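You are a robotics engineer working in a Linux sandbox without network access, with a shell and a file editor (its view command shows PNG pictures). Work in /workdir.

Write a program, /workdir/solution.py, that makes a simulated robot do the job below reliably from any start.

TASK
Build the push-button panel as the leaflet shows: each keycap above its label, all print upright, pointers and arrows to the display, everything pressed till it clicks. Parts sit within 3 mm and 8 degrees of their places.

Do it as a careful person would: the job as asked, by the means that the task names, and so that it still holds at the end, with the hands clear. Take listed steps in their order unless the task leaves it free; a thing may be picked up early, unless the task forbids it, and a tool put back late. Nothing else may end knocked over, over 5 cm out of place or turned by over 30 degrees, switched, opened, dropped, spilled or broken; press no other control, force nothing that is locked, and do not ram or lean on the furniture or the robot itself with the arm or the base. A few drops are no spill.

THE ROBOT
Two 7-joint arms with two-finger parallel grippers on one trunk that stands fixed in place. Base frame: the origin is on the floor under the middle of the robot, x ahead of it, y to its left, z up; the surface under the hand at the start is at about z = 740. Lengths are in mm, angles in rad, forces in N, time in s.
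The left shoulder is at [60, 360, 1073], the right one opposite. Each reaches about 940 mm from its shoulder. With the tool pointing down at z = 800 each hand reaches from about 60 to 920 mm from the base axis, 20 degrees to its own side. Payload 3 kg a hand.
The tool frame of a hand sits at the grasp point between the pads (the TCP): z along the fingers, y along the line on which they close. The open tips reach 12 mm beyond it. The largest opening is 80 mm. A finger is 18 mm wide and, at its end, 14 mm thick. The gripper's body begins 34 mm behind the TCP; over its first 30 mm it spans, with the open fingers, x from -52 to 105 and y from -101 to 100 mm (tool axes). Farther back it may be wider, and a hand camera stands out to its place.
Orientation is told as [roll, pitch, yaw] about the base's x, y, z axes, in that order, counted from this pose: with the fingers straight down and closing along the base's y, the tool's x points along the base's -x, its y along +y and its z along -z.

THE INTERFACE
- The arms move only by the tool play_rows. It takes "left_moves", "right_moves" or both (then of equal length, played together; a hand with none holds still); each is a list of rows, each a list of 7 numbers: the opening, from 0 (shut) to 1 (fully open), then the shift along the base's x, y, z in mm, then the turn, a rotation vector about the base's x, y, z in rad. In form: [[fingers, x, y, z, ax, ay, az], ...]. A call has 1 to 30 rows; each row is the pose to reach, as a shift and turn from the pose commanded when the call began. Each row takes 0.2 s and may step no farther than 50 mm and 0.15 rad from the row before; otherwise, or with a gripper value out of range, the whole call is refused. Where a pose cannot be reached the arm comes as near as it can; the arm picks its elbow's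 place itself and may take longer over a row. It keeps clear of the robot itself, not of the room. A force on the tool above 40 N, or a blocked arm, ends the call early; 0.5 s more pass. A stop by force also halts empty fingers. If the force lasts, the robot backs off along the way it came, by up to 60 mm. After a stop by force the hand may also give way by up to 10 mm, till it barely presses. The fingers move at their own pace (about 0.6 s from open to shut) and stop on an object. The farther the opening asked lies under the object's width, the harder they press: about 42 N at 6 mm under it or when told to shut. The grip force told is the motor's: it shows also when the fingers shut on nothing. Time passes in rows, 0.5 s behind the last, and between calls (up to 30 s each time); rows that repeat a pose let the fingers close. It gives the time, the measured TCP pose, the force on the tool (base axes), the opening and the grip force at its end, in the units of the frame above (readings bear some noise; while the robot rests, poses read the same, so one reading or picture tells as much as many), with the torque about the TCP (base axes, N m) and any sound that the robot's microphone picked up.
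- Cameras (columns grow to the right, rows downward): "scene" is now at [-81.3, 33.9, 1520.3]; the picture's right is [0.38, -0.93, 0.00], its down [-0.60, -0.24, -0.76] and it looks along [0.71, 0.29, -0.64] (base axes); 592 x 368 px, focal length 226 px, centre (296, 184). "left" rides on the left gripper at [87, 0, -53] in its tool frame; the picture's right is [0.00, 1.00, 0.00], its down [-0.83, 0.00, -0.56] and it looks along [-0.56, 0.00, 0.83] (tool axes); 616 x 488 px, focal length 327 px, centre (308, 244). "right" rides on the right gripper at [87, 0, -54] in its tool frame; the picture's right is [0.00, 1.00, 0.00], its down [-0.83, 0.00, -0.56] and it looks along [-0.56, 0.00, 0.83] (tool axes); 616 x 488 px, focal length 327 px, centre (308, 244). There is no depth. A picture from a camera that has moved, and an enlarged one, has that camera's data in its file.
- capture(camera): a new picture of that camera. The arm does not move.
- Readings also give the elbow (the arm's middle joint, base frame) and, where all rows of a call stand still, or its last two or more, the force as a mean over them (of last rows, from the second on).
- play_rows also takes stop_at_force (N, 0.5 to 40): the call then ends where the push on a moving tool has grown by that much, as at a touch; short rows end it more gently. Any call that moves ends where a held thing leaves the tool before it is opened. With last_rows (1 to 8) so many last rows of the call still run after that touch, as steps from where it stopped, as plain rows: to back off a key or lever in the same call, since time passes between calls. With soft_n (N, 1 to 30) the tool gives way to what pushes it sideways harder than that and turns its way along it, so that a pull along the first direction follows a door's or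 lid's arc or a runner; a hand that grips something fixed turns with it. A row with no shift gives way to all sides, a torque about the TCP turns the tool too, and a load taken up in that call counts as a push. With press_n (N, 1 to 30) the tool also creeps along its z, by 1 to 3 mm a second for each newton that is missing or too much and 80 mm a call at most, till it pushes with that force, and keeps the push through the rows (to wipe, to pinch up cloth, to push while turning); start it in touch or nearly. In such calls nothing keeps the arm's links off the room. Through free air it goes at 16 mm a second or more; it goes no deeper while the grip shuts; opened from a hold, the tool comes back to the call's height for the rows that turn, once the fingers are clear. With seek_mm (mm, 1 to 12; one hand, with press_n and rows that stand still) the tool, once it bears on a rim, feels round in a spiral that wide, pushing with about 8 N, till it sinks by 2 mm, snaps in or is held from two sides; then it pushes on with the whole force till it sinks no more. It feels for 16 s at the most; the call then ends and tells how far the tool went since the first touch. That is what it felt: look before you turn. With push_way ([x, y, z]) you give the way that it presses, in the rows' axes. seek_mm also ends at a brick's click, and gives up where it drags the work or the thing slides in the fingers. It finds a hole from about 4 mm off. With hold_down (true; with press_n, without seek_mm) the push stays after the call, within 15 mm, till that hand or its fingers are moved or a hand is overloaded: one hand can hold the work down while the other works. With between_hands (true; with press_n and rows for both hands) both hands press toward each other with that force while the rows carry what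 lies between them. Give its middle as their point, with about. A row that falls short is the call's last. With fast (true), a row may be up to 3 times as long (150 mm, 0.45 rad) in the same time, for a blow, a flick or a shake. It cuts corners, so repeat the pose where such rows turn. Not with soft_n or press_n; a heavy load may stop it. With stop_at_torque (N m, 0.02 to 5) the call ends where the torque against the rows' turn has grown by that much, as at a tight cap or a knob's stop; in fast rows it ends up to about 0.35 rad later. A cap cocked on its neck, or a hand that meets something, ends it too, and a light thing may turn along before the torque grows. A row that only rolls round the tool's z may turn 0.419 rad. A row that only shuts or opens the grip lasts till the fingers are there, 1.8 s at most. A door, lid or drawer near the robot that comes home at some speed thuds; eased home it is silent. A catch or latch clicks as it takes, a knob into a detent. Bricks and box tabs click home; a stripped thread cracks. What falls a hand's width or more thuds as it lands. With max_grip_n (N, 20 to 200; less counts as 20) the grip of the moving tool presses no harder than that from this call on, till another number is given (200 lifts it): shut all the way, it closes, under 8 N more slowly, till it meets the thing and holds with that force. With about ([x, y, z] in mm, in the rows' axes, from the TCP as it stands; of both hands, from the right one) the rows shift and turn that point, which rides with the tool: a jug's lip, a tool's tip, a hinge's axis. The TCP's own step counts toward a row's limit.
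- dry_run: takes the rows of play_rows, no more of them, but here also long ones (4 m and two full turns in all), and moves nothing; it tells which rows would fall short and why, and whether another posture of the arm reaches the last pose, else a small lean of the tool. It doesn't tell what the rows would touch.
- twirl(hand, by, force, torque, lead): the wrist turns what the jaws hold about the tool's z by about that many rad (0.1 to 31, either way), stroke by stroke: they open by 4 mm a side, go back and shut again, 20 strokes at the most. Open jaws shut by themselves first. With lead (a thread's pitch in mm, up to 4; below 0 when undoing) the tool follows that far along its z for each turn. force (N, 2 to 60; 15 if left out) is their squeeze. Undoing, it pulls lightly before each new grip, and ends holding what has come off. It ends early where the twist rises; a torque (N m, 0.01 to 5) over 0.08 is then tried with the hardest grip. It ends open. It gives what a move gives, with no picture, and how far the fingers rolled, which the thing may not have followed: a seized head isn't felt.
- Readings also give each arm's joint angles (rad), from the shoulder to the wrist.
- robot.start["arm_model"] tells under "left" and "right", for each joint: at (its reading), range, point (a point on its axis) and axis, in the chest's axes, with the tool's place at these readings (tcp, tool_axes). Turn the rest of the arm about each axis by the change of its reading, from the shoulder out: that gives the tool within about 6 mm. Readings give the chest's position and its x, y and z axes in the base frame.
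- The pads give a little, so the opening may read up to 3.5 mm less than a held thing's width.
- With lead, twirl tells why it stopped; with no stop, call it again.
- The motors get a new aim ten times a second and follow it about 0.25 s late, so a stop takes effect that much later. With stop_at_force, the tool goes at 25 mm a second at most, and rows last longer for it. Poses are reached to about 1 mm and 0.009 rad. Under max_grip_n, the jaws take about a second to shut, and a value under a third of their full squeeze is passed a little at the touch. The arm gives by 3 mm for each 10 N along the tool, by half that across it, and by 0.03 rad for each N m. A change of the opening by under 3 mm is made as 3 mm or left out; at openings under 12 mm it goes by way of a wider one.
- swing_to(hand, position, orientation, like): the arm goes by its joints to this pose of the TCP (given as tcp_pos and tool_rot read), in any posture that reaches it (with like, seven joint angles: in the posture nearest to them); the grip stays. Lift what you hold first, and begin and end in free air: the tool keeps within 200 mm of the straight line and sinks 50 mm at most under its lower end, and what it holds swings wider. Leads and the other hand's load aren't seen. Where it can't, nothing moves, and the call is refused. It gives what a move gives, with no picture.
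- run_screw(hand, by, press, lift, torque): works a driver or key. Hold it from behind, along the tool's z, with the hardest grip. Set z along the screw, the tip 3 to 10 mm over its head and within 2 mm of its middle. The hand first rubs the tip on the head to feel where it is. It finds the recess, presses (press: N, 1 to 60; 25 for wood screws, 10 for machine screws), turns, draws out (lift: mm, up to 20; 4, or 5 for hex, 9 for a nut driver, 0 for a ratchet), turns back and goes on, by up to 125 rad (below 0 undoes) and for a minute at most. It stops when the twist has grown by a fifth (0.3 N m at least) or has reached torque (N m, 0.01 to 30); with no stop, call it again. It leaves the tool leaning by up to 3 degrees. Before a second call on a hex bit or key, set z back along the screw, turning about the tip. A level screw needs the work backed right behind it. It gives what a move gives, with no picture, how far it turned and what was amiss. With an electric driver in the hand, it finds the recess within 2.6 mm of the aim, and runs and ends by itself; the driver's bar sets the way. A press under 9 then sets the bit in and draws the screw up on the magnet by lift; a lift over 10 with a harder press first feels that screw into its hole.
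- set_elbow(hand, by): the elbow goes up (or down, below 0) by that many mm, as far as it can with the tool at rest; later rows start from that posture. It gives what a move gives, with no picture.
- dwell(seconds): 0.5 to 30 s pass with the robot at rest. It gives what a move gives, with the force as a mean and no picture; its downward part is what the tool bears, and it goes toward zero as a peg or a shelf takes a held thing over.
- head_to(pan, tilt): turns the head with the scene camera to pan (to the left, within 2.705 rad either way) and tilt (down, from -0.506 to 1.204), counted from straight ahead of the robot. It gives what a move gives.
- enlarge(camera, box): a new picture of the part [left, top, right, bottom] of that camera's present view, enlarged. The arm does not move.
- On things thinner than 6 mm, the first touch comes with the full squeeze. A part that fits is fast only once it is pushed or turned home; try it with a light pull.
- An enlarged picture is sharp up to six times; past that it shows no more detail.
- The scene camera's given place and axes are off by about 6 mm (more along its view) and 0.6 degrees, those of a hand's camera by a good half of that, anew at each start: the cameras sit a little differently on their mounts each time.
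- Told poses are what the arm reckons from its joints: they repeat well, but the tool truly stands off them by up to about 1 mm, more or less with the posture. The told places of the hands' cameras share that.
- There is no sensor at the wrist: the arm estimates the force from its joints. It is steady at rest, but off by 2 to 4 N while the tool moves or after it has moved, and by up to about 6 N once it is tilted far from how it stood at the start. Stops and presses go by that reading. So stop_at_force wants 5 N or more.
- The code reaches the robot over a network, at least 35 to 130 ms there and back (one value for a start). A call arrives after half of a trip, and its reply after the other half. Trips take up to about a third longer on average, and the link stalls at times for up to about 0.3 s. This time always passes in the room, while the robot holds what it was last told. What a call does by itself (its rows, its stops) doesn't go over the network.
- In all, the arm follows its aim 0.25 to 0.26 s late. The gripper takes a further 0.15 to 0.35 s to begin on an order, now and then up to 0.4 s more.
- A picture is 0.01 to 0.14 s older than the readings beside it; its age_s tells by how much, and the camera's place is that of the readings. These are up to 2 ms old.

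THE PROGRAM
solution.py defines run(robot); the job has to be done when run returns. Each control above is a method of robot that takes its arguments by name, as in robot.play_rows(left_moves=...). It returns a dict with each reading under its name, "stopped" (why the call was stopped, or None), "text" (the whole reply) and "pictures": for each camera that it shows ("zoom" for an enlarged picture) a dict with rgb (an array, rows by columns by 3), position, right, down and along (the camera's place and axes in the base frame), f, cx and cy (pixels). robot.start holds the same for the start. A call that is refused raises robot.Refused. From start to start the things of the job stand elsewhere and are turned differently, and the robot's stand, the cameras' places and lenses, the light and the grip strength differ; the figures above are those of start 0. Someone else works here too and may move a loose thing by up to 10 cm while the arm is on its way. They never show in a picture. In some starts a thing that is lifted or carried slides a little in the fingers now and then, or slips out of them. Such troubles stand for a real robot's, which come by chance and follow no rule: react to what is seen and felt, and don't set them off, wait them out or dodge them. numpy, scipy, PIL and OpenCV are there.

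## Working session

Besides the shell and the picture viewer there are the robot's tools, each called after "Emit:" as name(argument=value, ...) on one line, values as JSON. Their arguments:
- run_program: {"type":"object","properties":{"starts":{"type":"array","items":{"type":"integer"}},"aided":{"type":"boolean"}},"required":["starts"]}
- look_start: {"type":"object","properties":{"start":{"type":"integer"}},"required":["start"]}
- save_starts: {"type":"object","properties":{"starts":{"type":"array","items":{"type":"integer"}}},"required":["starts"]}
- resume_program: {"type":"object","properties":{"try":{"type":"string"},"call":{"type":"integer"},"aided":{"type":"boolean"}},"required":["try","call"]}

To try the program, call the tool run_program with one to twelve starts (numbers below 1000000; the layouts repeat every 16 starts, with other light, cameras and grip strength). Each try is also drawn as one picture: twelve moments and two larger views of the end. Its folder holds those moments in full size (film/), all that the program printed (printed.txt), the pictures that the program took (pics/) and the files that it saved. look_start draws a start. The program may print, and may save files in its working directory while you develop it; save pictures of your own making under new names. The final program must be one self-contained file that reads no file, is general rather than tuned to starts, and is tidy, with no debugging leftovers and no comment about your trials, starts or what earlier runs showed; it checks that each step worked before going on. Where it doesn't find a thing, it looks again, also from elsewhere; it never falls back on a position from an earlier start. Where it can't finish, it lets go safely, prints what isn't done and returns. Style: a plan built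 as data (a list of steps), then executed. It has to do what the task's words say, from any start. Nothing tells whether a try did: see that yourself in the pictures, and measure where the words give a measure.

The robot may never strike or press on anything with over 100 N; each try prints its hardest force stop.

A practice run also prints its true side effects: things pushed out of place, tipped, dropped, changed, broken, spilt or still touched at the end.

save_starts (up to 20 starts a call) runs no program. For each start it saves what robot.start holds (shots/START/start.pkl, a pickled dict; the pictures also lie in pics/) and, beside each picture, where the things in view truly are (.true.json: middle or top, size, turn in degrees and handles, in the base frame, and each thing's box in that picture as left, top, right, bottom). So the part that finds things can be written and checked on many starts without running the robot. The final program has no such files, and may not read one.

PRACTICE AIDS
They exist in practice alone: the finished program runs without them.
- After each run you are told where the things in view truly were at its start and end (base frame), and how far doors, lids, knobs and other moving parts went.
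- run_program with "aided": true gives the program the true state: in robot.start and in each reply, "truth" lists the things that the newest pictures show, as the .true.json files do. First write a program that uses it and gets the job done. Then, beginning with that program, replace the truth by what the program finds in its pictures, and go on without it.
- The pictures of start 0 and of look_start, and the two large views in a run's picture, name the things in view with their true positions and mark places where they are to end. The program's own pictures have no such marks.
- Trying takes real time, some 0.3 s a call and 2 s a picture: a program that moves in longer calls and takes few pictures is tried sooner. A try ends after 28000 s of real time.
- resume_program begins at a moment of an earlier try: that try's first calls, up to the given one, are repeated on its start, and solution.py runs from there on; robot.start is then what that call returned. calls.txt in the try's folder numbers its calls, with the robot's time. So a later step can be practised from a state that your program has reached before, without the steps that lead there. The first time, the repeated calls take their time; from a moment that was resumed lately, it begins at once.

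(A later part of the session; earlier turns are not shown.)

View /workdir/pics/a.png

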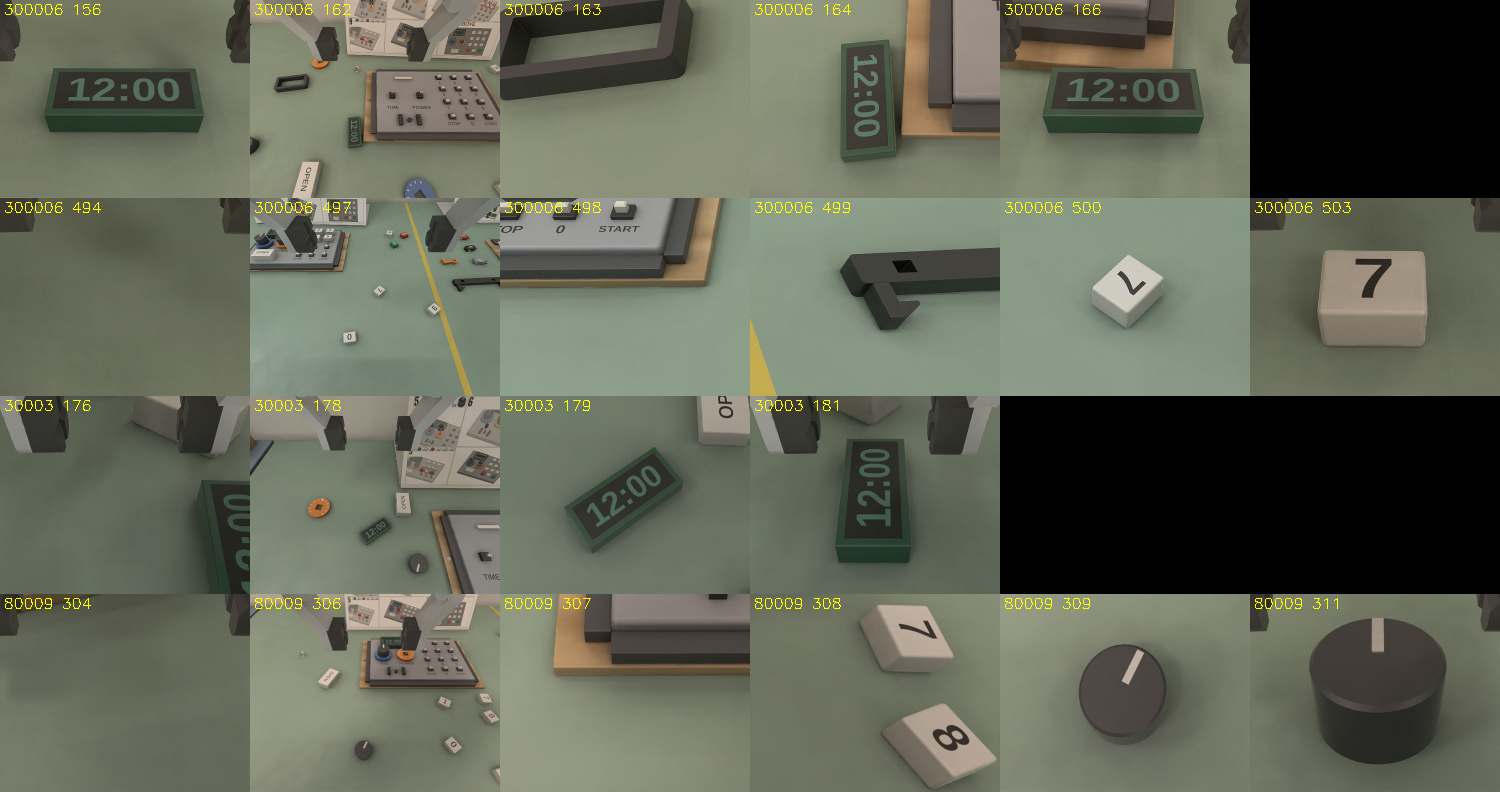

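```bash
cd /workdir; cmp solution.py dev/final_b.py.txt && cat > solution.py <<'E'
def run(robot):
    s = robot.start
    print(s["stopped"], s["left_tcp_pos"], s["left_force"], s["right_tcp_pos"], s["right_force"])
E
```

```text
(no output)
```

Emit:
resume_program(try="039_start80009", call=328)

```text
start 80009: the program ran to its end; ended at 345 s after 0 calls; force stops 0; side effects: kp knob time is still touched; picture: runs/040_start80009/film.png
truly, at the start (base frame, mm): time dial ring middle [564.0, 125.0, 744.0], turned 75.0 degrees; power dial ring middle [890.0, 193.0, 744.0], turned 82.0 degrees; button spring middle [741.0, 230.0, 746.0], turned -144.0 degrees; seven keycap middle [588.0, -226.0, 746.0], turned 178.0 degrees; start keycap middle [771.0, -413.0, 746.0], turned -12.0 degrees; two keycap middle [474.0, -249.0, 746.0], turned 18.0 degrees; four keycap middle [657.0, -466.0, 746.0], turned 100.0 degrees; nine keycap middle [841.0, -83.0, 746.0], turned 21.0 degrees; zero keycap middle [489.0, -122.0, 746.0], turned -150.0 degrees; stop keycap middle [675.0, -358.0, 746.0], turned -98.0 degrees; one keycap middle [578.0, -133.0, 746.0], turned -123.0 degrees; six keycap middle [443.0, -191.0, 746.0], turned 104.0 degrees; three keycap middle [543.0, -379.0, 746.0], turned -122.0 degrees; eight keycap middle [545.0, -218.0, 746.0], turned -161.0 degrees; five keycap middle [847.0, -410.0, 746.0], turned 180.0 degrees; pointer knob middle [571.0, 18.0, 749.0], turned -111.0 degrees
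truly, at the end (base frame, mm): time dial ring middle [717.0, -3.0, 764.0], turned -90.0 degrees; power dial ring middle [717.0, -63.0, 764.0], turned -90.0 degrees; button spring middle [741.0, 230.0, 746.0], turned -144.0 degrees; seven keycap middle [588.0, -226.0, 746.0], turned 178.0 degrees; start keycap middle [771.0, -413.0, 746.0], turned -12.0 degrees; two keycap middle [474.0, -249.0, 746.0], turned 18.0 degrees; four keycap middle [657.0, -466.0, 746.0], turned 100.0 degrees; nine keycap middle [841.0, -83.0, 746.0], turned 21.0 degrees; zero keycap middle [489.0, -122.0, 746.0], turned -150.0 degrees; stop keycap middle [675.0, -358.0, 746.0], turned -98.0 degrees; one keycap middle [578.0, -133.0, 746.0], turned -123.0 degrees; six keycap middle [443.0, -191.0, 746.0], turned 104.0 degrees; three keycap middle [543.0, -379.0, 746.0], turned -122.0 degrees; eight keycap middle [545.0, -218.0, 746.0], turned -161.0 degrees; five keycap middle [847.0, -410.0, 746.0], turned 180.0 degrees; pointer knob middle [717.0, -63.0, 778.0], turned -90.0 degrees
None [715.5, -63.0, 780.3] [-1.9, 1.3, 21.7] [601.6, -540.2, 940.3] [1.6, 1.1, -1.2]
```

```bash
cd /workdir; cp solution.py dev/stub.txt; cp dev/final_b.py.txt solution.py; md5sum solution.py
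```

```text
09f9cb24d457cf0d01df206810278408  solution.py
```

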